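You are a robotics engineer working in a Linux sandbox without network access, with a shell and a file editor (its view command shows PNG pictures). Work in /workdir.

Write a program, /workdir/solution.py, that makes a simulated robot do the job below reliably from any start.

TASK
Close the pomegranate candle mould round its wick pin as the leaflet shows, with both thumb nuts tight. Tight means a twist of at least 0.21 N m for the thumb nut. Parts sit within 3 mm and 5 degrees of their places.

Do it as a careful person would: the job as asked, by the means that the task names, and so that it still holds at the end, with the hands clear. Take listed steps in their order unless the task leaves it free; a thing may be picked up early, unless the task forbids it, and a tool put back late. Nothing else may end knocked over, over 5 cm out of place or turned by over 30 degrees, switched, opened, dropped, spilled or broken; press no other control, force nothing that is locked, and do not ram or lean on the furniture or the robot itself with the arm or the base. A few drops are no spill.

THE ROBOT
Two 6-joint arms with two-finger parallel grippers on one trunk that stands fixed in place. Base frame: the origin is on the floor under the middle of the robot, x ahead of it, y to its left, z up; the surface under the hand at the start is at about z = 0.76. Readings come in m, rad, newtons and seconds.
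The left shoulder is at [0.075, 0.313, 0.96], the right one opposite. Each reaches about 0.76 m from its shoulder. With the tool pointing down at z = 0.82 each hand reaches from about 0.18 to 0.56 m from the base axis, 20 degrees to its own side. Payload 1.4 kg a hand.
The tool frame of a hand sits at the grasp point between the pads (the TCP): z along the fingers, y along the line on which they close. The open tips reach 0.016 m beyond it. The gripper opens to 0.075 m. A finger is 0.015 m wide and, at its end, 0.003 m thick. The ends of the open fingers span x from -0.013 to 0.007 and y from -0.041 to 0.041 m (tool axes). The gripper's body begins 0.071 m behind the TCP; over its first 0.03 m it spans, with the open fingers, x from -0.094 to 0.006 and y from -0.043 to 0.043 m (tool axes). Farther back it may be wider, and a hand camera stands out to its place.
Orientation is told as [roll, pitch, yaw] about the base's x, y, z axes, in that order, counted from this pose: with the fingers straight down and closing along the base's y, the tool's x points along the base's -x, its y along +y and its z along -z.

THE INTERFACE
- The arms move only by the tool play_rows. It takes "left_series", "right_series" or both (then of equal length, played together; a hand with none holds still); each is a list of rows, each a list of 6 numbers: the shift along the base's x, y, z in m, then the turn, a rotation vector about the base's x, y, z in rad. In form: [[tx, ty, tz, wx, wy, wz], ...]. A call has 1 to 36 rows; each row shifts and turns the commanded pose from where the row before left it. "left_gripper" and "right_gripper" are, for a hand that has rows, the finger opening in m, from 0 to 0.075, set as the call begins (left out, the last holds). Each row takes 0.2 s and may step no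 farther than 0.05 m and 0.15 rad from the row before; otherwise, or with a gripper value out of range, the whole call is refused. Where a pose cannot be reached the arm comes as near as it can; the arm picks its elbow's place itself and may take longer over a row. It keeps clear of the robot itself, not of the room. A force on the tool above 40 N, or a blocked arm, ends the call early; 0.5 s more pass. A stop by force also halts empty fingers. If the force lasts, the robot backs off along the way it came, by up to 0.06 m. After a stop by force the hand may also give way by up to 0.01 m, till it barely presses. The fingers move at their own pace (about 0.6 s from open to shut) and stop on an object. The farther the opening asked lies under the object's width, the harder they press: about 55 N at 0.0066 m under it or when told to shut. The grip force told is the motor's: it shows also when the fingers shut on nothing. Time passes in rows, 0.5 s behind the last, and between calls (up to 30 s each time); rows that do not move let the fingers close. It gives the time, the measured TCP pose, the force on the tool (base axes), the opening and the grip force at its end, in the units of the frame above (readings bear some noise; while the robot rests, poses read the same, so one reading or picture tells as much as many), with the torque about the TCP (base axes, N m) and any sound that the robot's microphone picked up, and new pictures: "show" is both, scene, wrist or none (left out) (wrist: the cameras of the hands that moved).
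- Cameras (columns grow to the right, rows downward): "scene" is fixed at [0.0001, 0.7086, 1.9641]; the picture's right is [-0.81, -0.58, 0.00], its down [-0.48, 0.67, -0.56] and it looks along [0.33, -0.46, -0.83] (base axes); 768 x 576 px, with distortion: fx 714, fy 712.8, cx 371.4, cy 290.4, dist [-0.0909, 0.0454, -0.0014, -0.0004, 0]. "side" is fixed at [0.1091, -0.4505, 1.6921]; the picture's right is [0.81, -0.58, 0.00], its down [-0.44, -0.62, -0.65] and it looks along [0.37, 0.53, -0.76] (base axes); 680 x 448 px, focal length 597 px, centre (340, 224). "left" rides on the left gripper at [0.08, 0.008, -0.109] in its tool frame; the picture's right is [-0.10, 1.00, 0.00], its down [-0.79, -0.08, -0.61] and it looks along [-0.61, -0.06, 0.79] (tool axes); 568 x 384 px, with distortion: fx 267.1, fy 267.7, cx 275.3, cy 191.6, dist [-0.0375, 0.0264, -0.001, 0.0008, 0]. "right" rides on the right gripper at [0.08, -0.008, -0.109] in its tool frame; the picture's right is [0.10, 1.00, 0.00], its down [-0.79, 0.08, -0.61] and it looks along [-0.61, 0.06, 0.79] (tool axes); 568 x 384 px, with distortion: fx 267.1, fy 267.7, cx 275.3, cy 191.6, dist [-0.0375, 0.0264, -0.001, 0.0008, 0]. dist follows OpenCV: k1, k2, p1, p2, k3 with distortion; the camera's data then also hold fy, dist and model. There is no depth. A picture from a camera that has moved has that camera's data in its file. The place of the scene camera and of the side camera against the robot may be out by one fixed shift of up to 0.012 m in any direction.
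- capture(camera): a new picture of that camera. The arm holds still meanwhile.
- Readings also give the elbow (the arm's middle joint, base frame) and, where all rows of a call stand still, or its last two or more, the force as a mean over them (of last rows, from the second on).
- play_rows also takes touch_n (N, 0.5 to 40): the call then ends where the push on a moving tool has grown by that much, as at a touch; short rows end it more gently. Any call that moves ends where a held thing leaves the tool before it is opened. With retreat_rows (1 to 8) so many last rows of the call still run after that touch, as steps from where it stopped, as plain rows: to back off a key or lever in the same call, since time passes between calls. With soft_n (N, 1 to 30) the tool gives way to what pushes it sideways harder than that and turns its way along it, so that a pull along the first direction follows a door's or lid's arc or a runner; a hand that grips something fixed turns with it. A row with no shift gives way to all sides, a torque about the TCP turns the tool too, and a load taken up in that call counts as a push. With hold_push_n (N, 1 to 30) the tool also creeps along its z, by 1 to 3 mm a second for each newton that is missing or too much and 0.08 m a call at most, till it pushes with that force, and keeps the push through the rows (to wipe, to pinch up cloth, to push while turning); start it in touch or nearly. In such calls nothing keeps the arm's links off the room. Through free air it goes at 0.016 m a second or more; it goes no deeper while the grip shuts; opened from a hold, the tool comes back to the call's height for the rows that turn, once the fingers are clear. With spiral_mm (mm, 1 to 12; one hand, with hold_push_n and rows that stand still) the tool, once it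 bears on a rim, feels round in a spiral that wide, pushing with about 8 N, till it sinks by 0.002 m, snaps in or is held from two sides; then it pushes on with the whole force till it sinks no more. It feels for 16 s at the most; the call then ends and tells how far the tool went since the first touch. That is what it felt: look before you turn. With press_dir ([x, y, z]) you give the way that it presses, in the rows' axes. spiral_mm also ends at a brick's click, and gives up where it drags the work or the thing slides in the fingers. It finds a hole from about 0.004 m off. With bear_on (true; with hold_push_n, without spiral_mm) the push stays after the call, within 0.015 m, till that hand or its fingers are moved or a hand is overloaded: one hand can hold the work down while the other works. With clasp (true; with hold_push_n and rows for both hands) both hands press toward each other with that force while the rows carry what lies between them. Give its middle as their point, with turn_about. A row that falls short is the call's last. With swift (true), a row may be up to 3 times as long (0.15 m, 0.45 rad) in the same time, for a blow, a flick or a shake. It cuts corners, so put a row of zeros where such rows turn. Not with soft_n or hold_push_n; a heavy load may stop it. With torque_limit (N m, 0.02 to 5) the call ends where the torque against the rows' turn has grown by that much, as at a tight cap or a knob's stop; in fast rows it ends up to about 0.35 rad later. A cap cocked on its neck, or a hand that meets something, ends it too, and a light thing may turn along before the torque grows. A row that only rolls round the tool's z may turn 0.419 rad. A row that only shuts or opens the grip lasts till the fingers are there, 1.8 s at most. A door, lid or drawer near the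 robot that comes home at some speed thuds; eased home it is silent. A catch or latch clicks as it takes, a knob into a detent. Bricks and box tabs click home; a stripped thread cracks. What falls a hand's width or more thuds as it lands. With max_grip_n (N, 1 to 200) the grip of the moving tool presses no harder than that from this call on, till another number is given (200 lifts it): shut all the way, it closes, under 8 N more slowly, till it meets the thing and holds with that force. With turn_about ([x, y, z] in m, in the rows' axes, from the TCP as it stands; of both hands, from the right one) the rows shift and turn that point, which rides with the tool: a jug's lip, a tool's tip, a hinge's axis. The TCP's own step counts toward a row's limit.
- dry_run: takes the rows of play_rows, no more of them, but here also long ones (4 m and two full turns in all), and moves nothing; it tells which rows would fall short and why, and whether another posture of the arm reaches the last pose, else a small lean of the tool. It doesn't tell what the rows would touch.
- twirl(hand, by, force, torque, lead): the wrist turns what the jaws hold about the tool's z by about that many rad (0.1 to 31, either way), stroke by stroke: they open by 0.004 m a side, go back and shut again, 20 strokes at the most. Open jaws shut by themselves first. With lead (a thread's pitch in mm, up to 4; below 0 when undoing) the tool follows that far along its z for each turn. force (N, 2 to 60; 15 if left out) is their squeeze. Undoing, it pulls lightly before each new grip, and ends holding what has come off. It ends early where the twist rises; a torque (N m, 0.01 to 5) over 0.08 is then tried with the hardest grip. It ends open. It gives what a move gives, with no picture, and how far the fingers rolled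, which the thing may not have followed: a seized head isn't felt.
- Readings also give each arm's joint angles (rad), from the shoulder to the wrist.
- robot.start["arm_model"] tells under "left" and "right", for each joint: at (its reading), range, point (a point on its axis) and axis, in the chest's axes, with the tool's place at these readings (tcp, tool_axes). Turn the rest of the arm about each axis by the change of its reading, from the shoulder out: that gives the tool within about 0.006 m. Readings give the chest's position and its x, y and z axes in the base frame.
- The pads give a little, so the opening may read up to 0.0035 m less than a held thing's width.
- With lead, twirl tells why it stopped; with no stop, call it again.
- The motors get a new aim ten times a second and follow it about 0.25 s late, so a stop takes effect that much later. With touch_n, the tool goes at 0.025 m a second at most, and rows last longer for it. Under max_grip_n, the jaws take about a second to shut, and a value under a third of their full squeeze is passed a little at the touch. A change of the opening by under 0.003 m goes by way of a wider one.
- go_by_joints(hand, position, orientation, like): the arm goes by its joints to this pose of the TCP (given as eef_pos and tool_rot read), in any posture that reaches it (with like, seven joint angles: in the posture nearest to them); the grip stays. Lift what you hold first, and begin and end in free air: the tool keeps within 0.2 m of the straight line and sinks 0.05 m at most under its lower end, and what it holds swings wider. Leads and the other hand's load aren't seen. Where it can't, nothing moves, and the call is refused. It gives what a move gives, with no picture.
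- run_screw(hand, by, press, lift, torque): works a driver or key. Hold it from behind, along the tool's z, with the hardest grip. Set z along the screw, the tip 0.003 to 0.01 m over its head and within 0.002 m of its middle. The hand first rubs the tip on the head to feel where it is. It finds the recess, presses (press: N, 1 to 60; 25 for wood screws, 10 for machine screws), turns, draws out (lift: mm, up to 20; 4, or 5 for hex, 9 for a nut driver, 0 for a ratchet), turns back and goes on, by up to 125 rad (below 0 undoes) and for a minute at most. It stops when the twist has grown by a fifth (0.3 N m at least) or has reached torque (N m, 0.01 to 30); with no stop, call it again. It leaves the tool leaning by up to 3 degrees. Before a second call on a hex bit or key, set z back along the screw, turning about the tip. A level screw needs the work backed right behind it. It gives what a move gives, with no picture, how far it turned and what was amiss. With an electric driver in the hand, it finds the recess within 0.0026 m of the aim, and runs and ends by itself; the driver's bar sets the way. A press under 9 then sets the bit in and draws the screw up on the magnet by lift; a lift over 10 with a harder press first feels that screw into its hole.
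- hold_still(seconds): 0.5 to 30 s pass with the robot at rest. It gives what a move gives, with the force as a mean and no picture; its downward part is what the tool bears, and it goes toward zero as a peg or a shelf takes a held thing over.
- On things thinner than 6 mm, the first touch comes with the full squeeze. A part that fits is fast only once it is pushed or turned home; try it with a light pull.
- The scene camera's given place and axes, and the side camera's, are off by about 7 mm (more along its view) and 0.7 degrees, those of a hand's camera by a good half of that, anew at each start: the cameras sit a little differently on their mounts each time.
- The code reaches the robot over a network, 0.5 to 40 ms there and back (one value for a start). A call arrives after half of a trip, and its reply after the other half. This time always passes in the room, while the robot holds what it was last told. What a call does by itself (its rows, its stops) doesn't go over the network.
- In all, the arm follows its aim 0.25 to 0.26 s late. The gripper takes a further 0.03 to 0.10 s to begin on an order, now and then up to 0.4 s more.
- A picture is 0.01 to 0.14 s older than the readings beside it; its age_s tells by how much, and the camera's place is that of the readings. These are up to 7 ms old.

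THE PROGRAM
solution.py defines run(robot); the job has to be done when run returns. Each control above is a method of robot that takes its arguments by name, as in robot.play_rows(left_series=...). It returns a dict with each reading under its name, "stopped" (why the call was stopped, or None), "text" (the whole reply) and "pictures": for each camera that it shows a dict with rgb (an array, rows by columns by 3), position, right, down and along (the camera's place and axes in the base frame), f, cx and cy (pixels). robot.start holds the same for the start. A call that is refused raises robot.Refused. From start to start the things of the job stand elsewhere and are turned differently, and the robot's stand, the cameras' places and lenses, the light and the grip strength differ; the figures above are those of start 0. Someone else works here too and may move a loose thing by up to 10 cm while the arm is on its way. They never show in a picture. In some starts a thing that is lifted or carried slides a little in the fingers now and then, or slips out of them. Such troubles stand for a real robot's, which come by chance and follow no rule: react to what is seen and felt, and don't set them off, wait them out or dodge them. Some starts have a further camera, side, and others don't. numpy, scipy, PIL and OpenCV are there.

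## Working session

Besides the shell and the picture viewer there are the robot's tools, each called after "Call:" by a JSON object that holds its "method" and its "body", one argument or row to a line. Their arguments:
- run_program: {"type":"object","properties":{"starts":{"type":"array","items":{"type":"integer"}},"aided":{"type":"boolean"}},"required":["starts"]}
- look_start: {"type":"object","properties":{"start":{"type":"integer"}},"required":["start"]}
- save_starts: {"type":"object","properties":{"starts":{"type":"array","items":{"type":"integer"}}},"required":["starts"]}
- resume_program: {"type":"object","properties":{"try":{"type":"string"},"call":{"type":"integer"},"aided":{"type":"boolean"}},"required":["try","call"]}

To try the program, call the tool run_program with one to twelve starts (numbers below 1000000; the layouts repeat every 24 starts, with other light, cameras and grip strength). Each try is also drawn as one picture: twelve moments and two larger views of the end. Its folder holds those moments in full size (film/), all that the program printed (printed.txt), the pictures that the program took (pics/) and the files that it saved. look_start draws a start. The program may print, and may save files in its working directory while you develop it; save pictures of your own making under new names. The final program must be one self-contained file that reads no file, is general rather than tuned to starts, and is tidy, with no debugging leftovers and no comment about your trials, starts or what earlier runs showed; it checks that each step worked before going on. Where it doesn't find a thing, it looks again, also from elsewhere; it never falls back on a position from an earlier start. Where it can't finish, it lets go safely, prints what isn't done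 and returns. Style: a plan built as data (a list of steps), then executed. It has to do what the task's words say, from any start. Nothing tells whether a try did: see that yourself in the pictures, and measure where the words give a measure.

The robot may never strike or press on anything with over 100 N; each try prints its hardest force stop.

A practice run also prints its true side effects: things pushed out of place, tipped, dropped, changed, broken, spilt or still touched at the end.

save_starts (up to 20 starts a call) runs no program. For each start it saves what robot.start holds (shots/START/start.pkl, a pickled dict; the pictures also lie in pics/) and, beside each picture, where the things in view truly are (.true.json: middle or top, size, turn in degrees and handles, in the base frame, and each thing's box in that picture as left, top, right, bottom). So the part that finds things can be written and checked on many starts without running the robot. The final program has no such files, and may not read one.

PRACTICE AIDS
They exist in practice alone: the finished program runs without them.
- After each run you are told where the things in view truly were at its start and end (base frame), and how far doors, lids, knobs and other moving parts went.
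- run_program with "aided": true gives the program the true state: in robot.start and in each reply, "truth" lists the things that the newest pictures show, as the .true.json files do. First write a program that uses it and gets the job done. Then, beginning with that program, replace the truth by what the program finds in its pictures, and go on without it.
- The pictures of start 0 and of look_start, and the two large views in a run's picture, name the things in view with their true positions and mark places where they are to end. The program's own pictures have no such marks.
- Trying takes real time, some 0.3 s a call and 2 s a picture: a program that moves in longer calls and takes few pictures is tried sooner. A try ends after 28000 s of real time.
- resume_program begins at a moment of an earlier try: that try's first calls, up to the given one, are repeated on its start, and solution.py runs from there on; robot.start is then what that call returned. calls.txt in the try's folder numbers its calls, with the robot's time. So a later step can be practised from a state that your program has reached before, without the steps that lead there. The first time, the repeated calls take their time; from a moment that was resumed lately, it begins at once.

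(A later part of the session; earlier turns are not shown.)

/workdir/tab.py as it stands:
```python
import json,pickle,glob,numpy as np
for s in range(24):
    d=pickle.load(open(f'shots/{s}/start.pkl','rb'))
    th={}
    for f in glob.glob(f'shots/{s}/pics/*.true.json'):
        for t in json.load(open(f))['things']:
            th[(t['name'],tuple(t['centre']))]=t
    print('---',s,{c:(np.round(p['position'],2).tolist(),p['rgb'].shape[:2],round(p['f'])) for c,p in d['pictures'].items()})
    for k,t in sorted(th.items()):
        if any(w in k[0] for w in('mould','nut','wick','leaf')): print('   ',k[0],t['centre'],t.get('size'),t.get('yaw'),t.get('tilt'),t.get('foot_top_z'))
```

View /workdir/v/a.png

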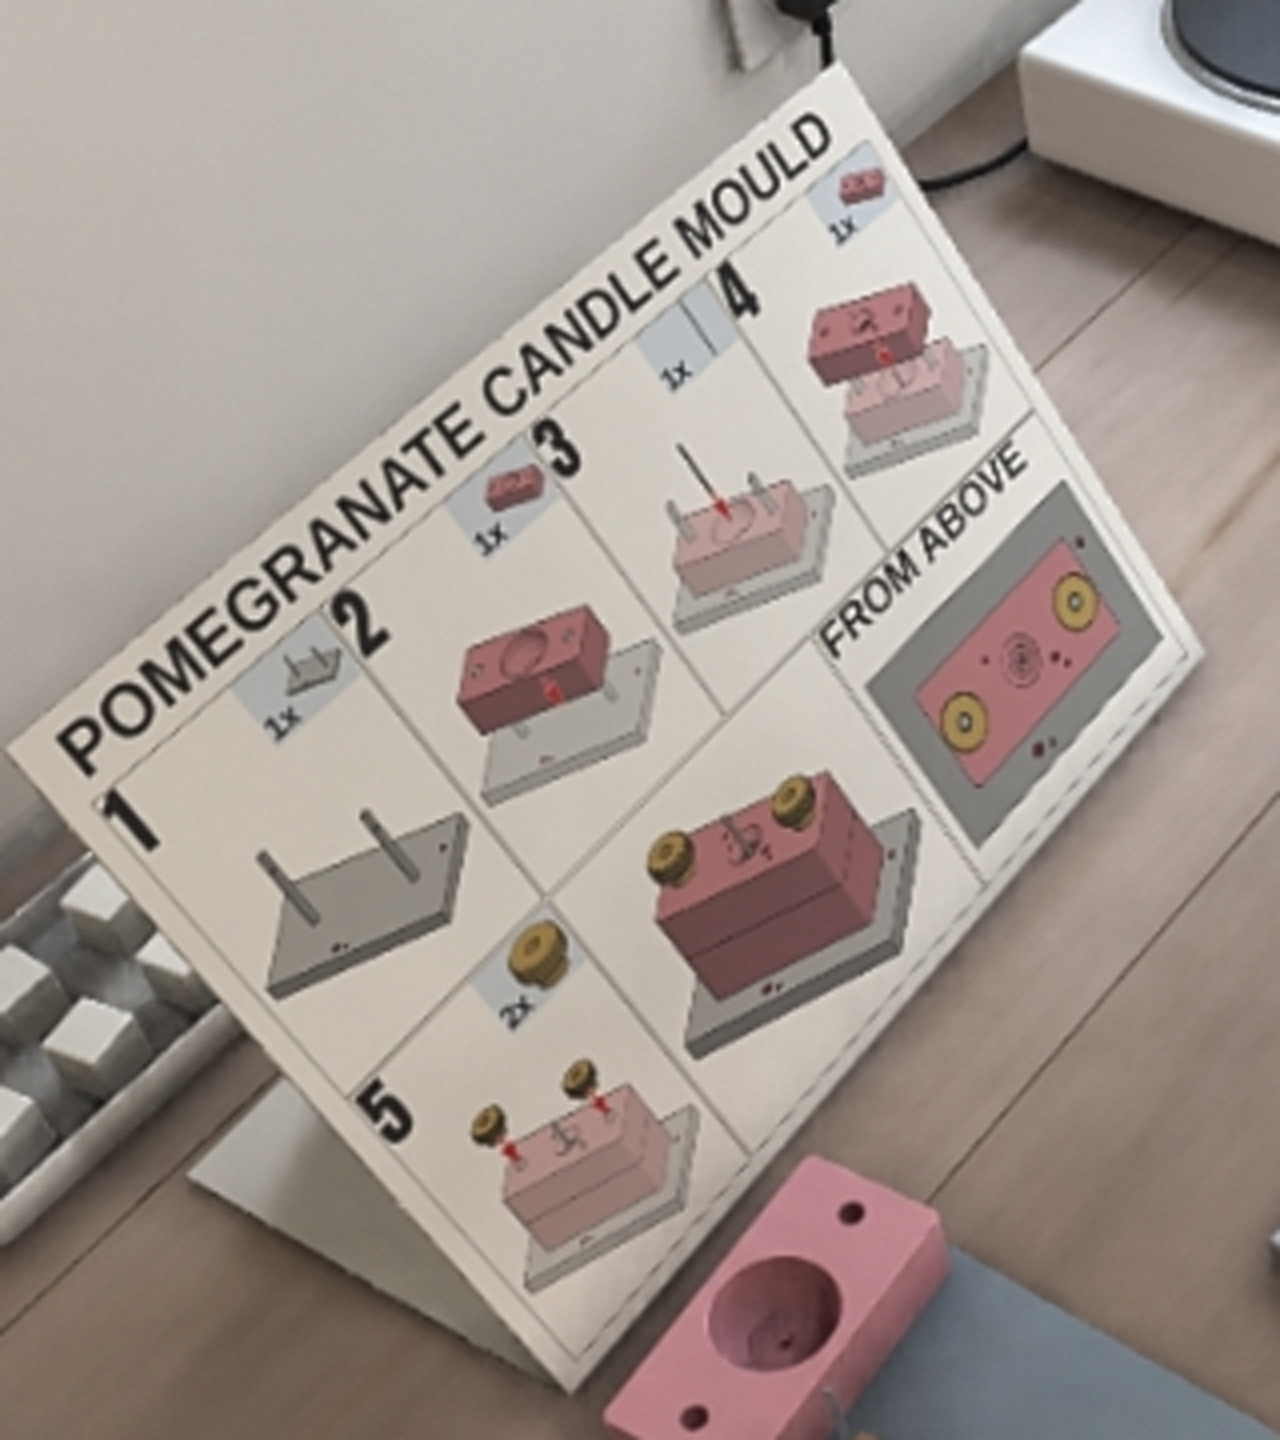

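Call:
{"method": "run_program", "body": {
  "starts": [3],
  "aided": true
}}

```text
start 3: the program ran to its end; ended at 23 s after 14 calls; force stops 0; side effects: none; picture: runs/004_start3/film.png
truly, at the start (base frame, m): mould clamp plate middle [0.455, 0.069, 0.803], turned -92.0 degrees; lower mould half middle [0.406, 0.265, 0.786], turned -16.0 degrees; wick pin middle [0.573, 0.321, 0.816], turned -77.0 degrees; upper mould half middle [0.482, -0.105, 0.784], turned -56.0 degrees; thumb nut middle [0.574, -0.287, 0.778], turned 34.0 degrees; thumb nut middle [0.507, -0.228, 0.778], turned -101.0 degrees; sponge middle [0.225, -0.58, 0.776]; craft stick middle [0.47, 0.535, 0.761], turned -92.0 degrees; craft stick middle [0.483, 0.524, 0.761], turned -92.0 degrees; craft stick middle [0.497, 0.541, 0.761], turned -90.0 degrees; craft stick middle [0.512, 0.519, 0.761], turned -88.0 degrees; trivet middle [0.45, -0.66, 0.769], turned -85.0 degrees; candle snuffer middle [0.257, -0.72, 0.775], turned 174.0 degrees; craft stick middle [0.537, 0.547, 0.761], turned -81.0 degrees; lower mould board middle [0.514, 0.306, 0.775], turned -77.0 degrees; steel wax pitcher middle [0.613, -0.476, 0.808], turned 60.0 degrees
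truly, at the end (base frame, m): mould clamp plate middle [0.455, 0.069, 0.803], turned -92.0 degrees; lower mould half middle [0.406, 0.265, 0.786], turned -16.0 degrees; wick pin middle [0.573, 0.321, 0.816], turned -77.0 degrees; upper mould half middle [0.482, -0.105, 0.784], turned -56.0 degrees; thumb nut middle [0.574, -0.287, 0.778], turned 34.0 degrees; thumb nut middle [0.507, -0.228, 0.778], turned -101.0 degrees; upper mould board middle [0.513, -0.211, 0.764], turned -103.0 degrees; lower mould board middle [0.514, 0.306, 0.775], turned -77.0 degrees; steel wax pitcher middle [0.613, -0.476, 0.808], turned 60.0 degrees; craft stick middle [0.582, 0.515, 0.761], turned -66.0 degrees; craft stick middle [0.512, 0.519, 0.761], turned -88.0 degrees; craft stick middle [0.483, 0.524, 0.761], turned -92.0 degrees; left hot plate heat dial middle [0.723, -0.445, 0.803], turned to 210.0 degrees (shut 210.0, open 0.0); craft stick middle [0.497, 0.541, 0.761], turned -90.0 degrees; craft stick middle [0.47, 0.535, 0.761], turned -92.0 degrees; craft stick middle [0.537, 0.547, 0.761], turned -81.0 degrees
truly, parts that move: left hot plate heat dial turns from 210 (shut) to 0 (open) degrees: 210 at the start, 210 to 210 on the way, 210 at the end
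: [-0.019, 1.122, 0.0, 0.466, 1.45, 1.578, -0.016]
left_elbow: [0.3185, 0.3055, 1.0736]
right_eef_pos: [0.4624, -0.1046, 0.887]
right_tool_rot: [0.0, 0.007, 0.002]
right_wrist_force: [-1.8, -0.7, -1.2]
right_torque: [0.03, 0.01, -0.02]
right_grip_width: 0.0748
right_finger_force: 0.1
right_joint angles: [0.412, 0.967, 0.0, 0.775, 1.405, 1.567, 0.41]
right_elbow: [0.2766, -0.2059, 1.1085]
right joints allow a turn about the tool's z of: [1.571, -2.443]
chest position: [-0.0, -0.0, 0.96]
chest axes: [[1.0, 0.0, 0.0], [0.0, 1.0, 0.0], [0.0, 0.0, 1.0]]
GO right [0.5539999999999999, -0.287, 0.85] [0, 0, 0]
time: 22.2
left_eef_pos: [0.5448, 0.3111, 0.8865]
left_tool_rot: [0.007, -0.103, 0.004]
left_wrist_force: [-4.6, 0.6, -1.3]
left_torque: [0.04, -0.43, 0.02]
left_grip_width: 0.0749
left_finger_force: 0.2
left_joint angles: [-0.019, 1.122, 0.0, 0.466, 1.45, 1.578, -0.016]
left_elbow: [0.3185, 0.3055, 1.0736]
right_eef_pos: [0.5687, -0.2388, 0.8578]
right_tool_rot: [0.019, -0.167, -0.009]
right_wrist_force: [-4.4, -0.5, -1.6]
right_torque: [0.1, -0.67, -0.01]
right_grip_width: 0.0748
right_finger_force: 0.1
right_joint angles: [0.11, 1.227, 0.0, 0.374, 1.374, 1.573, 0.117]
right_elbow: [0.3267, -0.2702, 1.048]
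right hand out of reach, approached as far as the arm can: row 6 (row 6: joint 4 at its end (1 is at the shoulder); short by 0.02 m and 0.0 rad)
right joints allow a turn about the tool's z of: [1.92, -2.269]
chest position: [-0.0, -0.0, 0.96]
chest axes: [[1.0, 0.0, 0.0], [0.0, 1.0, 0.0], [0.0, 0.0, 1.0]]
GO right [0.574, -0.287, 0.8] [0, 0, 0]
time: 23.2
left_eef_pos: [0.5448, 0.3111, 0.8865]
left_tool_rot: [0.007, -0.103, 0.004]
left_wrist_force: [-5.7, -0.6, -1.1]
left_torque: [0.03, -0.41, -0.01]
left_grip_width: 0.0749
left_finger_force: 0.0
left_joint angles: [-0.019, 1.122, 0.0, 0.466, 1.45, 1.576, -0.016]
left_elbow: [0.3185, 0.3055, 1.0736]
right_eef_pos: [0.5705, -0.2394, 0.8193]
right_tool_rot: [0.014, -0.131, -0.007]
right_wrist_force: [-0.2, 0.9, -2.7]
right_torque: [0.09, -0.69, 0.0]
right_grip_width: 0.0748
right_finger_force: 0.0
right_joint angles: [0.108, 1.365, 0.0, 0.248, 1.396, 1.573, 0.115]
right_elbow: [0.3384, -0.2732, 1.0152]
right hand out of reach, approached as far as the arm can: row 2 (row 2: joint 4 at its end (1 is at the shoulder); short by 0.024 m and 0.0 rad)
right joints allow a turn about the tool's z of: [1.92, -2.094]
chest position: [-0.0, -0.0, 0.96]
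chest axes: [[1.0, 0.0, 0.0], [0.0, 1.0, 0.0], [0.0, 0.0, 1.0]]
```

```bash
cd /workdir; ls runs/004_start3 runs/004_start3/pics runs/004_start3/film; head -c 5000 runs/004_start3/printed.txt; cat runs/004_start3/calls.txt; python3 -c "
import cv2,numpy as np,glob
fs=sorted(glob.glob('runs/004_start3/pics/*left.png')+glob.glob('runs/004_start3/pics/*right.png'))[2:]
print(fs)
ims=[cv2.imread(f)[::-1,::-1] for f in fs][:12]
cv2.imwrite('v/a.png',np.vstack([np.hstack(ims[i*3:i*3+3]) for i in range(4)]))
"
```

```text
runs/004_start3:
calls.txt
film
film.png
pics
printed.txt
solution.py

runs/004_start3/film:
00_0s.png
01_0s.png
02_6s.png
03_6s.png
04_12s.png
05_12s.png
06_18s.png
07_18s.png
08_23s.png
09_23s.png
10_23s.png
11_23s.png

runs/004_start3/pics:
000_left.json
000_left.png
000_right.json
000_right.png
000_scene.json
000_scene.png
000_side.json
000_side.png
001_left.json
001_left.png
002_left.json
002_left.png
003_left.json
003_left.png
005_left.json
005_left.png
006_left.json
006_left.png
007_left.json
007_left.png
009_left.json
009_left.png
011_left.json
011_left.png
012_right.json
012_right.png
014_right.json
014_right.png
016_right.json
016_right.png
017_right.json
017_right.png
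017_scene.json
017_scene.png
['Refused', 'start']
{'name': 'mould clamp plate', 'centre': [0.455, 0.069, 0.803], 'size': [0.16, 0.1, 0.085], 'yaw': -92.0, 'tilt': 0, 'foot_top_z': [0.76, 0.845]}
{'name': 'lower mould half', 'centre': [0.406, 0.265, 0.786], 'size': [0.122, 0.058, 0.034], 'yaw': -16.0, 'tilt': 0, 'foot_top_z': [0.769, 0.803]}
{'name': 'wick pin', 'centre': [0.573, 0.321, 0.816], 'size': [0.003, 0.003, 0.085], 'yaw': -77.0, 'tilt': 1, 'foot_top_z': [0.773, 0.858]}
{'name': 'upper mould half', 'centre': [0.482, -0.105, 0.784], 'size': [0.122, 0.058, 0.03], 'yaw': -56.0, 'tilt': 0, 'foot_top_z': [0.769, 0.799]}
{'name': 'thumb nut', 'centre': [0.574, -0.287, 0.778], 'size': [0.028, 0.027, 0.018], 'yaw': 34.0, 'tilt': 0, 'foot_top_z': [0.769, 0.787]}
{'name': 'thumb nut', 'centre': [0.507, -0.228, 0.778], 'size': [0.028, 0.027, 0.018], 'yaw': -101.0, 'tilt': 0, 'foot_top_z': [0.769, 0.787]}
{'name': 'sponge', 'centre': [0.225, -0.58, 0.776], 'corners': [[0.261, -0.62, 0.763], [0.248, -0.531, 0.763], [0.189, -0.54, 0.777], [0.201, -0.629, 0.789]], 'top_z': 0.792}
{'name': 'craft stick', 'centre': [0.47, 0.535, 0.761], 'size': [0.113, 0.01, 0.002], 'yaw': -92.0, 'tilt': 0, 'foot_top_z': [0.76, 0.762]}
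{'name': 'craft stick', 'centre': [0.483, 0.524, 0.761], 'size': [0.113, 0.01, 0.002], 'yaw': -92.0, 'tilt': 0, 'foot_top_z': [0.76, 0.762]}
{'name': 'craft stick', 'centre': [0.497, 0.541, 0.761], 'size': [0.113, 0.01, 0.002], 'yaw': -90.0, 'tilt': 0, 'foot_top_z': [0.76, 0.762]}
{'name': 'craft stick', 'centre': [0.512, 0.519, 0.761], 'size': [0.113, 0.01, 0.002], 'yaw': -88.0, 'tilt': 0, 'foot_top_z': [0.76, 0.762]}
{'name': 'trivet', 'centre': [0.45, -0.66, 0.769], 'size': [0.15, 0.15, 0.018], 'yaw': -85.0, 'tilt': 0, 'foot_top_z': [0.76, 0.778]}
{'name': 'candle snuffer', 'centre': [0.257, -0.72, 0.775], 'size': [0.215, 0.029, 0.032], 'yaw': 174.0, 'tilt': 0, 'foot_top_z': [0.759, 0.792]}
{'name': 'craft stick', 'centre': [0.537, 0.547, 0.761], 'size': [0.113, 0.01, 0.002], 'yaw': -81.0, 'tilt': 0, 'foot_top_z': [0.76, 0.762]}
{'name': 'lower mould board', 'centre': [0.514, 0.306, 0.775], 'size': [0.2, 0.26, 0.031], 'yaw': -77.0, 'tilt': 0, 'foot_top_z': [0.76, 0.791]}
{'name': 'steel wax pitcher', 'centre': [0.613, -0.476, 0.808], 'size': [0.134, 0.086, 0.095], 'yaw': 60.0, 'tilt': 0, 'foot_top_z': [0.76, 0.855]}
GO left [0.4, 0.15, 1.0] [0, -0.6, 0]
time: 3.2
left_eef_pos: [0.3977, 0.1498, 1.0002]
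left_tool_rot: [0.004, -0.595, -0.007]
left_wrist_force: [-1.8, 0.9, -1.6]
left_torque: [0.01, -0.01, -0.02]
left_grip_width: 0.0749
left_finger_force: 0.1
left_joint angles: [0.492, 0.033, 0.0, 1.77, 0.801, 1.838, 0.412]
left_elbow: [0.0851, 0.2821, 1.2221]
right_eef_pos: [0.2743, -0.4465, 1.0006]
right_tool_rot: [-0.005, 0.004, -0.003]
right_wrist_force: [0.4, 0.0, -0.2]
right_torque: [-0.01, 0.02, 0.03]
right_grip_width: 0.0748
right_finger_force: 0.1
right_joint angles: [-0.513, 0.096, 0.0, 1.644, 1.401, 1.578, -0.51]
right_elbow: [0.0988, -0.3197, 1.2231]
left joints allow a turn about the tool's z of: [2.618, -1.571]
chest position: [-0.0, -0.0, 0.96]
chest axes: [[1.0, 0.0, 0.0], [0.0, 1.0, 0.0], [0.0, 0.0, 1.0]]
GO left [0.5, 0.2, 0.98] [0, -0.7, 0]
time: 4.5
left_eef_pos: [0.4982, 0.1993, 0.9819]
left_tool_rot: [0.003, -0.697, 0.005]
left_wrist_force: [-2.9, 0.5, -1.1]
left_torque: [0.04, 0.03, 0.01]
left_grip_width: 0.0749
left_finger_force: 0.1
left_joint angles: [0.271, 0.236, 0.0, 1.66, 0.569, 1.751, 0.215]
left_elbow: [0.1383, 0.2784, 1.2165]
right_eef_pos: [0.2743, -0.4465, 1.0006]
right_tool_rot: [-0.005, 0.004, -0.003]
right_wrist_force: [-0.3, -0.1, -0.6]
right_torque: [0.01, 0.02, -0.03]
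right_grip_width: 0.0748
right_finger_force: 0.0
right_joint angles: [-0.513, 0.096, 0.0, 1.644, 1.401, 1.578, -0.51]
right_elbow: [0.0988, -0.3197, 1.2231]
left joints allow a turn about the tool's z of: [2.269, -1.92]
chest position: [-0.0, -0.0, 0.96]
chest axes: [[1.0, 0.0, 0.0], [0.0, 1.0, 0.0], [0.0, 0.0, 1.0]]
GO left [0.5, 0.05, 0.98] [0, -0.7, 0]
time: 6.2
left_eef_pos: [0.5017, 0.0496, 0.9799]
left_tool_rot: [-0.003, -0.701, 0.0]
left_wrist_force: [-3.5, 2.9, -2.3]
left_torque: [-0.02, 0.01, -0.02]
left_grip_width: 0.0749
left_finger_force: 0.1
left_joint angles: [0.597, 0.515, 0.0, 1.272, 0.742, 1.939, 0.476]
left_elbow: [0.1848, 0.2195, 1.1904]
right_eef_pos: [0.2743, -0.4465, 1.0005]
right_tool_rot: [-0.005, 0.004, -0.003]
right_wrist_force: [0.2, -0.2, 0.3]
right_torque: [-0.01, 0.01, 0.01]
right_grip_width: 0.0748
right_finger_force: 0.1
right_joint angles: [-0.513, 0.096, 0.0, 1.644, 1.401, 1.578, -0.51]
right_elbow: [0.0988, -0.3197, 1.2231]
left joints allow a turn about the tool's z of: [2.618, -1.571]
chest position: [-0.0, -0.0, 0.96]
chest axes: [[1.0, 0.0, 0.0], [0.0, 1.0, 0.0], [0.0, 0.0, 1.0]]
GO left [0.55, 0.12, 0.92] [0, -0.7, 0]
time: 7.7
left_eef_pos: [0.5484, 0.1215, 0.9206]
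left_tool_rot: [0.004, -0.7, 0.005]
left_wrist_force: [-1.1, 0.1, 0.0]
left_torque: [0.01, 0.03, 0.05]
left_grip_width: 0.071 3.2 s play_rows
2 4.5 s play_rows
3 6.2 s play_rows
4 7.7 s play_rows
5 9.7 s play_rows
6 11.7 s play_rows
7 12.6 s play_rows
8 13.6 s play_rows
9 15.1 s play_rows
10 18.4 s play_rows
11 19.4 s play_rows
12 20.4 s play_rows
13 22.2 s play_rows
14 23.2 s play_rows
['runs/004_start3/pics/001_left.png', 'runs/004_start3/pics/002_left.png', 'runs/004_start3/pics/003_left.png', 'runs/004_start3/pics/005_left.png', 'runs/004_start3/pics/006_left.png', 'runs/004_start3/pics/007_left.png', 'runs/004_start3/pics/009_left.png', 'runs/004_start3/pics/011_left.png', 'runs/004_start3/pics/012_right.png', 'runs/004_start3/pics/014_right.png', 'runs/004_start3/pics/016_right.png', 'runs/004_start3/pics/017_right.png']
```

View /workdir/v/a.png

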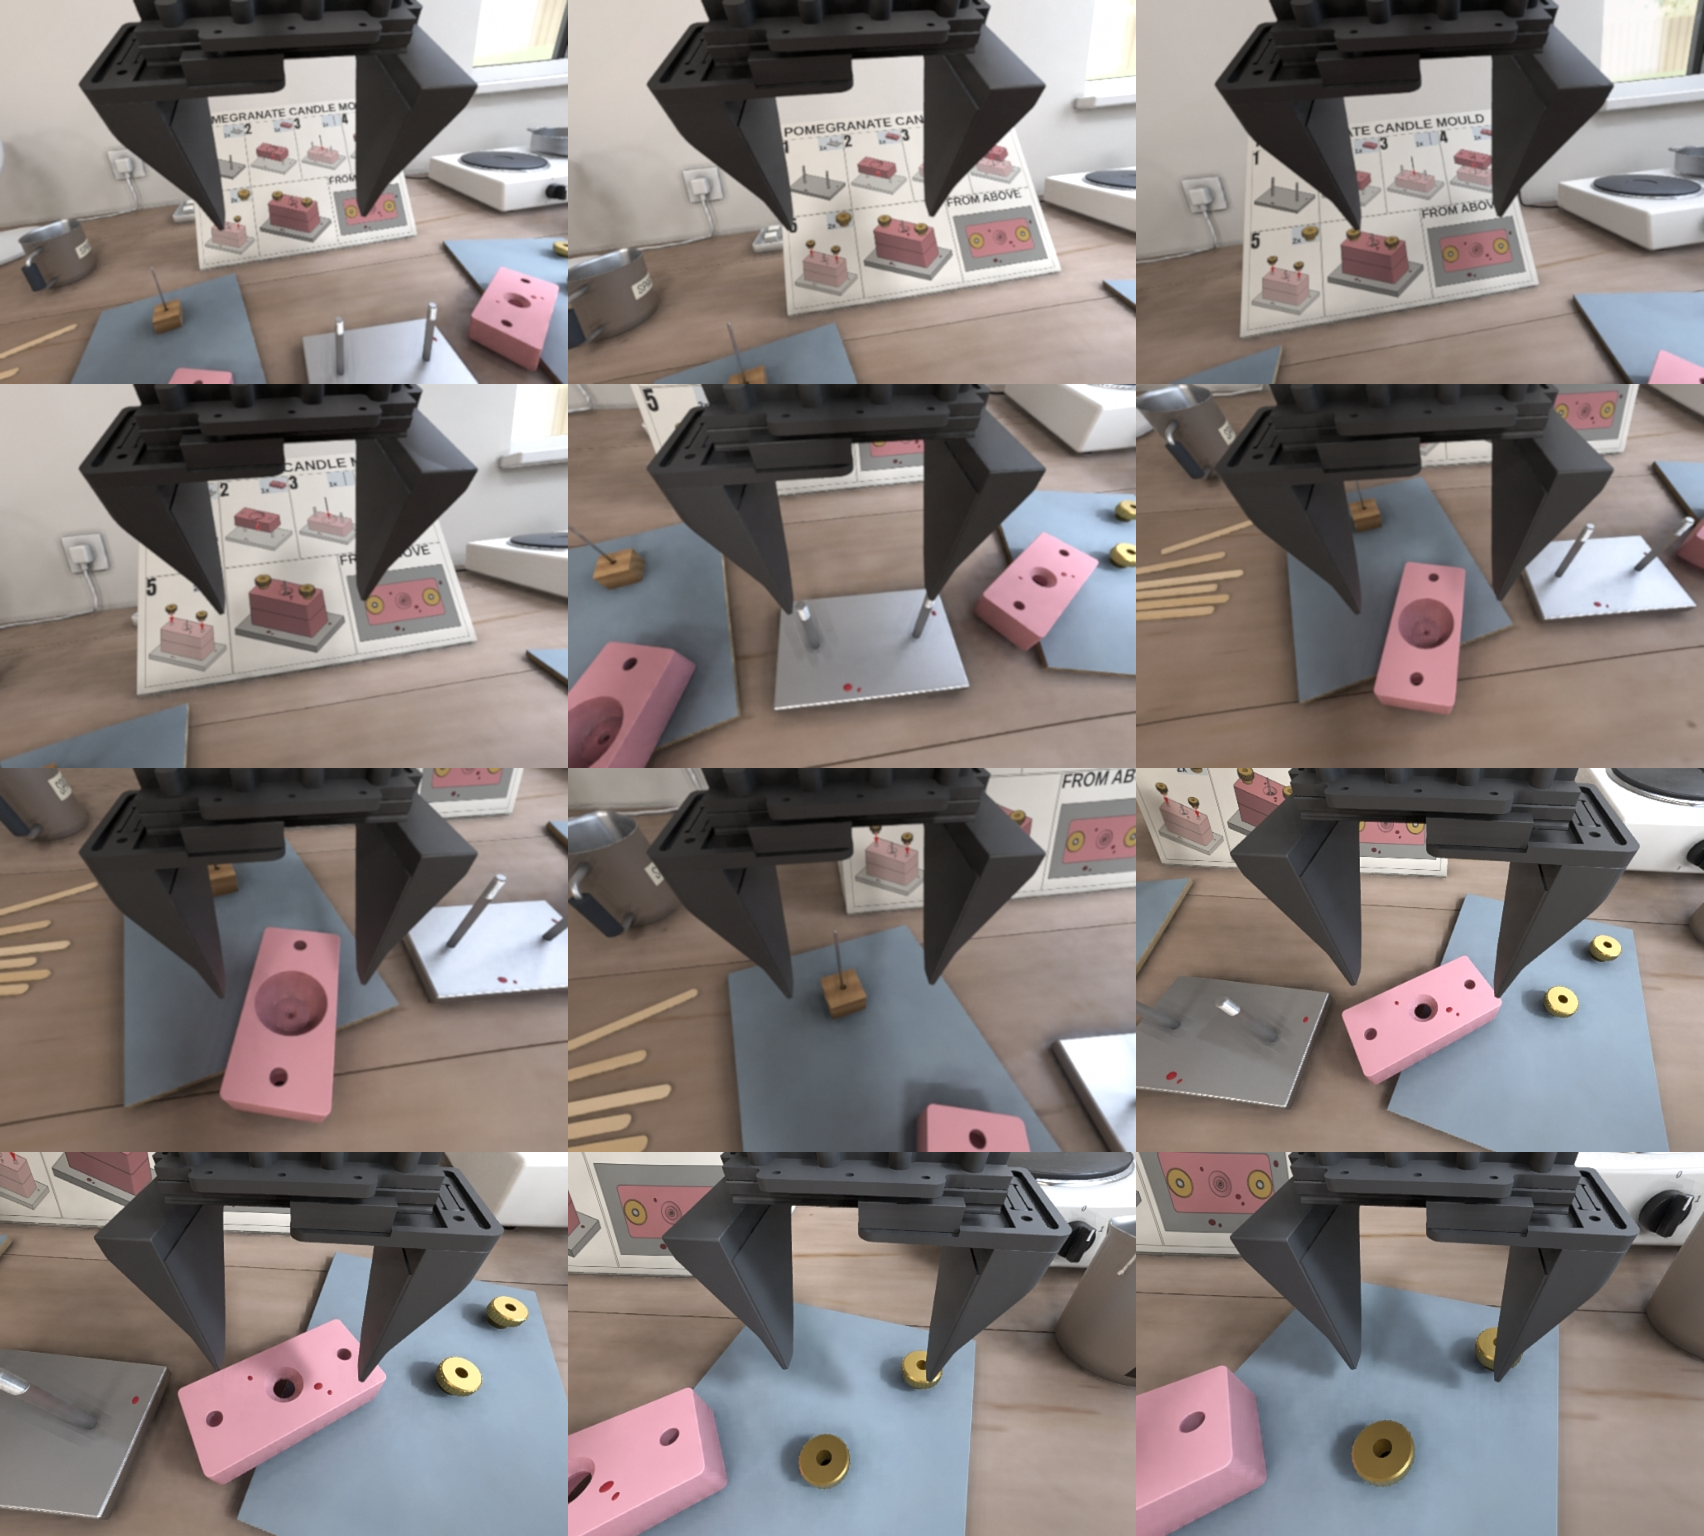

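```bash
cd /workdir
cat > kin.py <<'E'
import numpy as np, cv2
from scipy.spatial.transform import Rotation
DOWN = np.diag([-1.0, 1.0, -1.0])
def rot(v): return cv2.Rodrigues(np.asarray(v, float))[0]
def rotvec(R): return Rotation.from_matrix(R).as_rotvec()
def pose(R=None, p=(0,0,0)):
    T=np.eye(4); T[:3,3]=p
    if R is not None: T[:3,:3]=R
    return T
def inv(T): return pose(T[:3,:3].T, -T[:3,:3].T@T[:3,3])
def rmat(rpy): return Rotation.from_euler('xyz',rpy).as_matrix()@DOWN
class Kin:
    def __init__(s, start, h):
        m=start['arm_model'][h]; keep=[0,1,3,4,5,6]
        A=np.array(start['chest axes']).T; c=np.array(start['chest position'])
        s.at=np.array(m['at'])[keep]; s.range=np.array(m['range'])[keep]
        s.pt=np.array(m['point'])[keep]@A.T+c; s.ax=np.array(m['axis'])[keep]@A.T
        s.ax/=np.linalg.norm(s.ax,axis=1)[:,None]
        s.home=pose(Rotation.from_matrix(A@np.array(m['tool_axes']).T).as_matrix(),A@m['tcp']+c)
    def fk(s,q,jac=False):
        T=np.eye(4); ax=[];pt=[]
        for a,p,d in zip(s.ax,s.pt,q-s.at):
            ax.append(T[:3,:3]@a); pt.append(T[:3,:3]@p+T[:3,3])
            R=rot(a*d); T=T@pose(R,p-R@p)
        T=T@s.home
        if not jac: return T
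        ax=np.array(ax);pt=np.array(pt)
        return T,np.hstack([np.cross(ax,T[:3,3]-pt),ax]).T
    def ik(s,T,q=None):
        if q is None:
            d=T[:3,3]-s.pt[0]; d0=s.home[:3,3]-s.pt[0]
            q=np.array([s.at[0]+s.ax[0,2]*(np.arctan2(d[1],d[0])-np.arctan2(d0[1],d0[0])),0.7,1.1,1.2,1.57,0])
            F=s.fk(q); x=F[:3,:3].T@T[:3,0]; q[5]=np.arctan2(x[1],x[0])*np.sign(s.ax[5]@s.home[:3,2])
        q=q.copy()
        for i in range(40):
            F,J=s.fk(q,True); e=np.r_[T[:3,3]-F[:3,3],rotvec(T[:3,:3]@F[:3,:3].T)]
            if np.abs(e).max()<1e-5: break
            d=np.linalg.solve(J.T@J+1e-5*np.eye(6),J.T@e); q+=d*min(1,0.4/np.abs(d).max())
            q[2]=max(q[2],0.12)
        ok=np.abs(e).max()<1e-3 and (q>s.range[:,0]+0.03).all() and (q<s.range[:,1]-0.03).all()
        return q,ok
E
python3 -c "
from kin import *
import pickle
st=pickle.load(open('shots/3/start.pkl','rb'))
for h in('left','right'):
    k=Kin(st,h); print(np.round(k.home,3)); print(k.pt,k.ax)
k=Kin(st,'right')
for q in ([0.412, 0.967, 0.775, 1.405, 1.567, 0.41],[0.11, 1.227, 0.374, 1.374, 1.573, 0.117]):
    T=k.fk(np.array(q)); print(T[:3,3], Rotation.from_matrix(T[:3,:3]@DOWN).as_euler('xyz'))
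for z in (0.78,0.82,0.86,0.9,0.95):
  for x in np.arange(0.5,0.62,0.005):
    q,ok=k.ik(pose(DOWN,[x,-0.3,z]))
    if not ok: print(z,x-0.065,q0); break
    q0=q
"

```

```text
[[-1.000e+00 -3.000e-03 -1.000e-03  2.470e-01]
 [-3.000e-03  1.000e+00  7.000e-03  4.770e-01]
 [ 1.000e-03  7.000e-03 -1.000e+00  1.001e+00]
 [ 0.000e+00  0.000e+00  0.000e+00  1.000e+00]]
[[0.06006    0.299988   0.9191    ]
 [0.07596242 0.31208482 0.96      ]
 [0.09066468 0.32338188 1.2233    ]
 [0.29069522 0.47604188 1.2408    ]
 [0.32230006 0.50023556 1.167     ]
 [0.2908953  0.47644184 1.1315    ]] [[ 0.          0.         -1.        ]
 [-0.60684193  0.79482254  0.        ]
 [-0.60684193  0.79482254  0.        ]
 [-0.60684193  0.79482254  0.        ]
 [ 0.79481767  0.60683821  0.00349998]
 [ 0.00109851 -0.00730002  0.99997275]]
[[-1.     0.003 -0.003  0.274]
 [ 0.003  1.    -0.006 -0.446]
 [ 0.003 -0.006 -1.     1.   ]
 [ 0.     0.     0.     1.   ]]
[[ 0.05994    -0.300012    0.9191    ]
 [ 0.07733804 -0.30981548  0.96      ]
 [ 0.09943556 -0.3222199   1.2228    ]
 [ 0.3187109  -0.44556376  1.2407    ]
 [ 0.35320702 -0.46497066  1.1667    ]
 [ 0.31861086 -0.44576374  1.1314    ]] [[ 0.00000000e+00  0.00000000e+00  1.00000000e+00]
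 [ 4.90259892e-01  8.71576295e-01  0.00000000e+00]
 [ 4.90259892e-01  8.71576295e-01  0.00000000e+00]
 [ 4.90259892e-01  8.71576295e-01  0.00000000e+00]
 [-8.71576138e-01  4.90259804e-01 -5.99982211e-04]
 [-2.60112594e-03 -5.89935738e-03 -9.99979216e-01]]
[ 0.46257325 -0.1043747   0.88725705] [0.00124852 0.00628321 0.00188569]
[ 0.5683238  -0.23920114  0.85731195] [ 0.01731709 -0.16586024 -0.00874308]
0.78 0.48500000000000004 [2.32581171e-04 1.33781664e+00 4.75700710e-01 1.32821953e+00
 1.57066649e+00 1.24192921e-04]
0.82 0.48000000000000004 [2.33484423e-04 1.28311499e+00 4.26966890e-01 1.43165489e+00
 1.57066649e+00 1.25096152e-04]
0.86 0.47000000000000003 [2.35343699e-04 1.19607362e+00 4.40846512e-01 1.50481692e+00
 1.57066649e+00 1.26955477e-04]
0.9 0.45 [2.39287999e-04 1.02457975e+00 6.14412188e-01 1.50274519e+00
 1.57066649e+00 1.30899790e-04]
0.95 0.435 [2.39287999e-04 1.02457975e+00 6.14412188e-01 1.50274519e+00
 1.57066649e+00 1.30899790e-04]
```

```bash
cd /workdir; cat > ex_base.py <<'E'
import pickle
def rz(a): return rot([0,0,a])
def ry(a): return rot([0,a,0])
def rx(a): return rot([a,0,0])
class Arm:
    def __init__(s,robot,h,log):
        s.robot=robot; s.h=h; s.k=Kin(robot.start,h); s.log=log; s.take(robot.start); s.cmd=s.T.copy()
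    def take(s,r):
        s.r=r; s.T=pose(rmat(r[s.h+'_tool_rot']),r[s.h+'_eef_pos']); s.q=np.array(r[s.h+'_joint angles'])[[0,1,3,4,5,6]]
    def play(s,Ts,grip=None,tag='',**kw):
        for i in range(0,len(Ts),36):
            rows=[]
            for T in Ts[i:i+36]:
                rows.append([float(v) for v in np.r_[T[:3,3]-s.cmd[:3,3],rotvec(T[:3,:3]@s.cmd[:3,:3].T)]]); s.cmd=T.copy()
            k=dict(kw); k[s.h+'_series']=rows
            if grip is not None: k[s.h+'_gripper']=grip
            r=s.robot.play_rows(**k); s.take(r)
            s.log.append(dict(h=s.h,tag=tag,cmd=s.cmd.copy(),r={a:b for a,b in r.items()}))
            if r['stopped'] or 'reach' in r['text']: print('!!',tag,r['stopped'],[l for l in r['text'].split('\n') if 'reach' in l])
            if r['stopped']: s.cmd=s.T.copy(); break
        return r
    def goj(s,T,**kw):
        q,ok=s.k.ik(T)
        if not ok: print('no ik',T[:3,3],q); return None
        q0,_=s.k.ik(s.cmd,s.q)
        P=[s.k.fk(q0+(q-q0)*t) for t in np.linspace(0,1,9)]
        n=int(max(max(np.linalg.norm(a[:3,3]-b[:3,3])/0.035,np.linalg.norm(rotvec(a[:3,:3]@b[:3,:3].T))/0.12) for a,b in zip(P,P[1:]))*8)+1
        return s.play([s.k.fk(q0+(q-q0)*t) for t in np.arange(1,n+1)/n]+[T],**kw)
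    def line(s,T,step=0.02,hold=0,**kw):
        d=T[:3,3]-s.cmd[:3,3]; w=rotvec(T[:3,:3]@s.cmd[:3,:3].T)
        n=int(max(np.linalg.norm(d)/step,np.linalg.norm(w)/0.1))+1
        return s.play([pose(rot(w*t)@s.cmd[:3,:3],s.cmd[:3,3]+d*t) for t in np.arange(1,n+1)/n]+[T]*hold,**kw)
    def err(s): return np.round(np.r_[(s.T[:3,3]-s.cmd[:3,3])*1000,np.degrees(rotvec(s.T[:3,:3]@s.cmd[:3,:3].T))],2)
def truth(robot):
    T={}
    for t in robot.start['truth']: T.setdefault(t['name'],[]).append(t)
    return T
def tool(p,yaw,pitch=0,roll=0): return pose(rz(yaw)@ry(-pitch)@rx(roll)@DOWN,p)
E
cat > ex1.py <<'E'
def run(robot):
    log=[]; A={h:Arm(robot,h,log) for h in('left','right')}; T=truth(robot)
    rng=np.random.default_rng(1)
    try:
      for h,names in(('left',['lower mould half','wick pin','mould clamp plate']),('right',['upper mould half','thumb nut','mould clamp plate'])):
        a=A[h]; home=a.cmd.copy()
        for n in names:
            c=np.array(T[n][0]['centre']); k=0
            az=np.arctan2(*(c-a.k.pt[0])[[1,0]])
            while k<(12 if 'plate' in n else 6):
                R=tool([0,0,0],az+rng.uniform(-1.3,1.3),rng.uniform(-0.1,0.6))[:3,:3]
                d=rng.uniform(0.17,0.26)
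                view=R@np.array([-0.42,0,0.91])
                p=c-view*d-R@np.array([0.08,0,-0.109])
                if p[2]<0.875 or not a.k.ik(pose(R,p))[1]: continue
                a.goj(pose(R,p),show='wrist',tag=n); k+=1
                print(n,a.err())
        # fine motion
        base=tool([0.42,0.12 if h=='left' else -0.05,0.89],0,0.2); a.goj(base); print('base',a.err())
        for ax in range(3):
            for d in [1,1,1,1,1,1,-1,-1,-1,-1,-1,-1,-1,-1,1,1]:
                Tn=a.cmd.copy(); Tn[ax,3]+=d*0.001; a.line(Tn,tag='fine'); print(ax,d,np.round((a.T[:3,3]-base[:3,3])*1000,1),a.err())
        a.goj(home)
    finally:
        pickle.dump(dict(start=robot.start,log=log),open('log.pkl','wb'))
E
cat kin.py ex_base.py ex1.py > solution.py
```

```text
(no output)
```

Call:
{"method": "run_program", "body": {
  "starts": [3],
  "aided": true
}}

```text
start 3: the program ran to its end; ended at 214 s after 148 calls; force stops 0; side effects: none; picture: runs/005_start3/film.png
truly, at the start (base frame, m): mould clamp plate middle [0.455, 0.069, 0.803], turned -92.0 degrees; lower mould half middle [0.406, 0.265, 0.786], turned -16.0 degrees; wick pin middle [0.573, 0.321, 0.816], turned -77.0 degrees; upper mould half middle [0.482, -0.105, 0.784], turned -56.0 degrees; thumb nut middle [0.574, -0.287, 0.778], turned 34.0 degrees; thumb nut middle [0.507, -0.228, 0.778], turned -101.0 degrees; sponge middle [0.225, -0.58, 0.776]; craft stick middle [0.47, 0.535, 0.761], turned -92.0 degrees; craft stick middle [0.483, 0.524, 0.761], turned -92.0 degrees; craft stick middle [0.497, 0.541, 0.761], turned -90.0 degrees; craft stick middle [0.512, 0.519, 0.761], turned -88.0 degrees; trivet middle [0.45, -0.66, 0.769], turned -85.0 degrees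; candle snuffer middle [0.257, -0.72, 0.775], turned 174.0 degrees; craft stick middle [0.537, 0.547, 0.761], turned -81.0 degrees; lower mould board middle [0.514, 0.306, 0.775], turned -77.0 degrees; steel wax pitcher middle [0.613, -0.476, 0.808], turned 60.0 degrees
truly, at the end (base frame, m): mould clamp plate middle [0.455, 0.069, 0.803], turned -92.0 degrees; lower mould half middle [0.406, 0.265, 0.786], turned -16.0 degrees; wick pin middle [0.573, 0.321, 0.816], turned -77.0 degrees; upper mould half middle [0.482, -0.105, 0.784], turned -56.0 degrees; thumb nut middle [0.574, -0.287, 0.778], turned 34.0 degrees; thumb nut middle [0.507, -0.228, 0.778], turned -101.0 degrees; sponge middle [0.225, -0.58, 0.776]; craft stick middle [0.47, 0.535, 0.761], turned -92.0 degrees; craft stick middle [0.483, 0.524, 0.761], turned -92.0 degrees; craft stick middle [0.497, 0.541, 0.761], turned -90.0 degrees; trivet middle [0.45, -0.66, 0.769], turned -85.0 degrees; craft stick middle [0.512, 0.519, 0.761], turned -88.0 degrees; candle snuffer middle [0.257, -0.72, 0.775], turned 174.0 degrees; craft stick middle [0.537, 0.547, 0.761], turned -81.0 degrees; lower mould board middle [0.514, 0.306, 0.775], turned -77.0 degrees; steel wax pitcher middle [0.613, -0.476, 0.808], turned 60.0 degrees
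truly, parts that move: left hot plate heat dial turns from 210 (shut) to 0 (open) degrees: 210 at the start, 210 to 210 on the way, 210 at the end; right hot plate heat dial turns from 210 (shut) to 0 (open) degrees: 210 at the start, 210 to 210 on the way, 210 at the end
0.7] [-0.4   1.6   0.7  -0.   -0.23 -0.11]
0 -1 [5.6 1.6 0.8] [ 0.6   1.6   0.8   0.11 -0.23 -0.09]
0 -1 [ 3.   1.3 -1.1] [-1.    1.3  -1.1  -0.22  0.06 -0.05]
0 -1 [ 3.1  1.  -1.1] [ 0.1   1.   -1.1  -0.22  0.11 -0.05]
0 -1 [ 1.1  0.3 -1.4] [-0.9   0.3  -1.4  -0.28  0.29  0.06]
0 -1 [ 1.1  0.2 -1.4] [ 0.1   0.2  -1.4  -0.28  0.29  0.06]
0 -1 [-0.1  0.1 -1.8] [-0.1   0.1  -1.8  -0.28  0.29  0.06]
0 -1 [-1.3 -0.2 -2.1] [-0.3  -0.2  -2.1  -0.28  0.29  0.06]
0 -1 [-2.5 -0.6 -1.4] [-0.5  -0.6  -1.4  -0.28  0.29  0.06]
0 1 [-2.2 -0.6 -1.3] [-1.2  -0.6  -1.3  -0.28  0.29  0.06]
0 1 [0.2 0.4 0.7] [ 0.2   0.4   0.7   0.   -0.11  0.  ]
1 1 [1.  2.4 1.7] [ 1.    1.4   1.7   0.11 -0.23  0.08]
1 1 [0.7 3.5 1.6] [ 0.7   1.5   1.6   0.11 -0.23  0.08]
1 1 [1.2 4.1 1.4] [ 1.2   1.1   1.4   0.11 -0.23  0.08]
1 1 [1.4 4.5 1.1] [ 1.4   0.5   1.1   0.   -0.23  0.06]
1 1 [0.9 6.1 0.6] [ 0.9   1.1   0.6   0.   -0.11  0.06]
1 1 [0.3 6.9 0.9] [ 0.3   0.9   0.9   0.   -0.11  0.06]
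1 -1 [1.6 6.4 0.7] [ 1.6   1.4   0.7   0.11 -0.23  0.02]
1 -1 [ 0.6  4.7 -0.8] [ 0.6   0.7  -0.8  -0.11  0.06 -0.14]
1 -1 [-0.2  3.9 -1.2] [-0.2   0.9  -1.2  -0.17  0.17 -0.15]
1 -1 [-1.4  2.7 -1.3] [-1.4   0.7  -1.3  -0.28  0.29 -0.17]
1 -1 [-0.7  1.9 -0.9] [-0.7   0.9  -0.9  -0.17  0.17 -0.21]
1 -1 [-0.5  1.1 -1. ] [-0.5   1.1  -1.   -0.28  0.29 -0.23]
1 -1 [-1.  -0.5 -1. ] [-1.    0.5  -1.   -0.28  0.29 -0.23]
1 -1 [-1.1 -1.3 -0.9] [-1.1   0.7  -0.9  -0.28  0.17 -0.23]
1 1 [-1.1 -1.2 -1.2] [-1.1  -0.2  -1.2  -0.28  0.23 -0.29]
1 1 [-0.7  0.3 -0.6] [-0.7   0.3  -0.6  -0.17  0.06 -0.15]
2 1 [0.2 0.8 1.2] [ 0.2   0.8   0.2  -0.11 -0.11 -0.14]
2 1 [0.2 0.9 1.2] [ 0.2   0.9  -0.8  -0.11 -0.11 -0.14]
2 1 [0.3 0.5 1.5] [ 0.3   0.5  -1.5  -0.11 -0.11 -0.14]
2 1 [-0.4  0.4  2. ] [-0.4   0.4  -2.   -0.11 -0.06 -0.14]
2 1 [0.3 0.5 3.7] [ 0.3   0.5  -1.3  -0.11 -0.11 -0.14]
2 1 [0.5 1.3 4.9] [ 0.5   1.3  -1.1  -0.11 -0.11 -0.14]
2 -1 [-0.2  0.9  4.8] [-0.2   0.9  -0.2  -0.11 -0.06 -0.14]
2 -1 [0.1 0.6 4.6] [ 0.1   0.6   0.6  -0.11 -0.06 -0.14]
2 -1 [-0.4  0.8  3.7] [-0.4   0.8   0.7  -0.22  0.06 -0.05]
2 -1 [-0.6  0.9  3.1] [-0.6   0.9   1.1  -0.22  0.06 -0.05]
2 -1 [-0.9  0.4  1.4] [-0.9   0.4   0.4  -0.22  0.06 -0.16]
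2 -1 [-0.8  0.7  0.4] [-0.8   0.7   0.4  -0.22  0.06 -0.05]
2 -1 [-0.1  0.9  0.2] [-0.1   0.9   1.2  -0.11 -0.06 -0.14]
2 -1 [-0.3  0.6 -1.1] [-0.3   0.6   0.9  -0.11 -0.06 -0.14]
2 1 [-0.1  0.4 -0.8] [-0.1   0.4   0.2  -0.11 -0.06 -0.14]
2 1 [-0.4  0.7 -0.5] [-0.4   0.7  -0.5  -0.11 -0.06 -0.14]
```

```bash
cd /workdir; head -52 runs/005_start3/printed.txt; ls runs/005_start3; cat > mont.py <<'E'
import cv2,numpy as np
def mont(ims,cols,fn,scale=1,labels=None):
    ims=[cv2.resize(np.ascontiguousarray(i),None,fx=scale,fy=scale,interpolation=cv2.INTER_CUBIC if scale>1 else cv2.INTER_AREA) for i in ims]
    H=max(i.shape[0] for i in ims);W=max(i.shape[1] for i in ims)
    rows=(len(ims)+cols-1)//cols; out=np.zeros((rows*H,cols*W,3),np.uint8)
    for k,i in enumerate(ims):
        y,x=k//cols*H,k%cols*W; out[y:y+i.shape[0],x:x+i.shape[1]]=i[...,::-1]
        cv2.putText(out,str(labels[k] if labels else k),(x+3,y+14),0,0.5,(0,255,255),1)
    cv2.imwrite(fn,out)
E
python3 -c "
import pickle
from mont import *
L=pickle.load(open('runs/005_start3/log.pkl','rb'))['log']
P=[(l['tag'],l['r']['pictures'][l['h']]) for l in L if l['r'].get('pictures')]
print(len(P))
idx=[0,1,6,7,12,13,14,15,24,25,30,31,36,37,38,39]
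mont([P[i][1]['rgb'][::-1,::-1] for i in idx],4,'v/a.png',0.85,idx)
"
```

```text
lower mould half [-2.77  1.97 -0.73  0.06 -0.1   0.29]
lower mould half [-1.84  1.37 -0.96  0.27  0.34 -0.07]
lower mould half [-1.18  0.56  0.62 -0.33 -0.22 -0.07]
lower mould half [-0.69  0.33 -0.63 -0.11  0.01 -0.23]
lower mould half [-1.18  0.25 -0.52 -0.08  0.3  -0.4 ]
lower mould half [ 0.72  0.47 -0.09  0.25 -0.03  0.31]
wick pin [ 0.27  0.65  0.93 -0.26 -0.33 -0.22]
wick pin [-1.12  0.26 -0.31  0.21  0.44  0.21]
wick pin [-0.45 -0.99 -0.73 -0.3   0.33 -0.3 ]
wick pin [-1.18  0.88 -1.4   0.31  0.35  0.03]
wick pin [-0.2   0.11 -0.32  0.19 -0.27  0.26]
wick pin [ 3.8  -0.52  0.98 -0.01 -1.21 -0.46]
mould clamp plate [-1.41  1.03 -1.14  0.47  0.18  0.39]
mould clamp plate [-2.28  0.99 -2.27  0.2   0.66 -0.43]
mould clamp plate [-1.27  0.04 -0.17  0.21 -0.58  0.22]
mould clamp plate [ 0.33  1.91 -1.1   0.15  0.2  -0.07]
mould clamp plate [-0.48 -0.49 -0.89  0.07  0.68 -0.22]
mould clamp plate [-0.43 -0.38  0.85 -0.21 -0.19 -0.37]
mould clamp plate [-0.87  0.19  0.08  0.01 -0.23  0.24]
mould clamp plate [-0.84 -1.27  1.93 -0.18 -0.16 -0.47]
mould clamp plate [-0.9   0.99 -1.57  0.29  0.16  0.26]
mould clamp plate [-1.67  0.54 -1.39 -0.03  0.6  -0.03]
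mould clamp plate [ 0.95 -0.3   0.64  0.07 -0.45  0.21]
mould clamp plate [ 0.79 -0.68  0.6  -0.27 -0.31  0.21]
base [-2.4   0.7  -1.4   0.17  0.34 -0.25]
0 1 [-0.8  0.6 -0.4] [-1.8   0.6  -0.4   0.11  0.17 -0.15]
0 1 [ 0.3 -0.4  0.2] [-1.7  -0.4   0.2  -0.   -0.06 -0.17]
0 1 [ 2.3 -0.6  0.7] [-0.7  -0.6   0.7  -0.11 -0.23 -0.14]
0 1 [ 4.  -0.3  0.4] [ 0.   -0.3   0.4  -0.11 -0.23 -0.02]
0 1 [ 4.8 -0.8  0.8] [-0.2  -0.8   0.8  -0.11 -0.23 -0.02]
0 1 [ 5.7 -0.9  0.1] [-0.3  -0.9   0.1  -0.11 -0.23 -0.02]
0 -1 [ 5.4 -1.2  0.2] [ 0.4  -1.2   0.2  -0.11 -0.23 -0.14]
0 -1 [ 4.5 -1.2 -0.3] [ 0.5  -1.2  -0.3  -0.   -0.06 -0.11]
0 -1 [ 3.3 -0.8 -0.1] [ 0.3  -0.8  -0.1   0.    0.06 -0.11]
0 -1 [ 2.8 -1.  -0.1] [ 0.8  -1.   -0.1   0.11  0.06 -0.21]
0 -1 [ 0.7 -0.1 -0.4] [-0.3  -0.1  -0.4   0.11  0.17 -0.21]
0 -1 [-0.5 -0.9 -0.1] [-0.5  -0.9  -0.1   0.11  0.29 -0.26]
0 -1 [-2.8 -0.3  0.2] [-1.8  -0.3   0.2   0.17  0.34 -0.25]
0 -1 [-2.9 -0.6 -0.7] [-0.9  -0.6  -0.7   0.17  0.29 -0.25]
0 1 [-2.5 -0.2 -0.4] [-1.5  -0.2  -0.4   0.11  0.29 -0.15]
0 1 [-0.6 -0.2  0.7] [-0.6  -0.2   0.7   0.    0.06 -0.11]
1 1 [-0.3  0.3  0.8] [-0.3  -0.7   0.8   0.    0.06  0.  ]
1 1 [-0.7  1.6  0. ] [-0.7  -0.4   0.   -0.    0.17  0.11]
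1 1 [-0.5  2.1 -0.2] [-0.5  -0.9  -0.2   0.11  0.17  0.14]
1 1 [-0.7  3.1 -0.8] [-0.7  -0.9  -0.8   0.11  0.29  0.14]
1 1 [-0.6  5.  -1.7] [-0.6   0.   -1.7   0.17  0.34  0.15]
1 1 [-0.6  5.7 -0.5] [-0.6  -0.3  -0.5   0.11  0.11  0.14]
1 -1 [-0.5  5.4 -0.5] [-0.5   0.4  -0.5   0.11  0.11  0.14]
1 -1 [-0.7  4.2 -0.3] [-0.7   0.2  -0.3   0.11  0.11  0.02]
1 -1 [-1.   3.7 -0.2] [-1.    0.7  -0.2   0.11  0.17 -0.09]
1 -1 [-0.9  3.1 -0.2] [-0.9   1.1  -0.2   0.11  0.06 -0.15]
1 -1 [-0.9  2.   0. ] [-0.9   1.    0.    0.11  0.06 -0.15]
calls.txt
film
film.png
log.pkl
pics
printed.txt
solution.py
48
```

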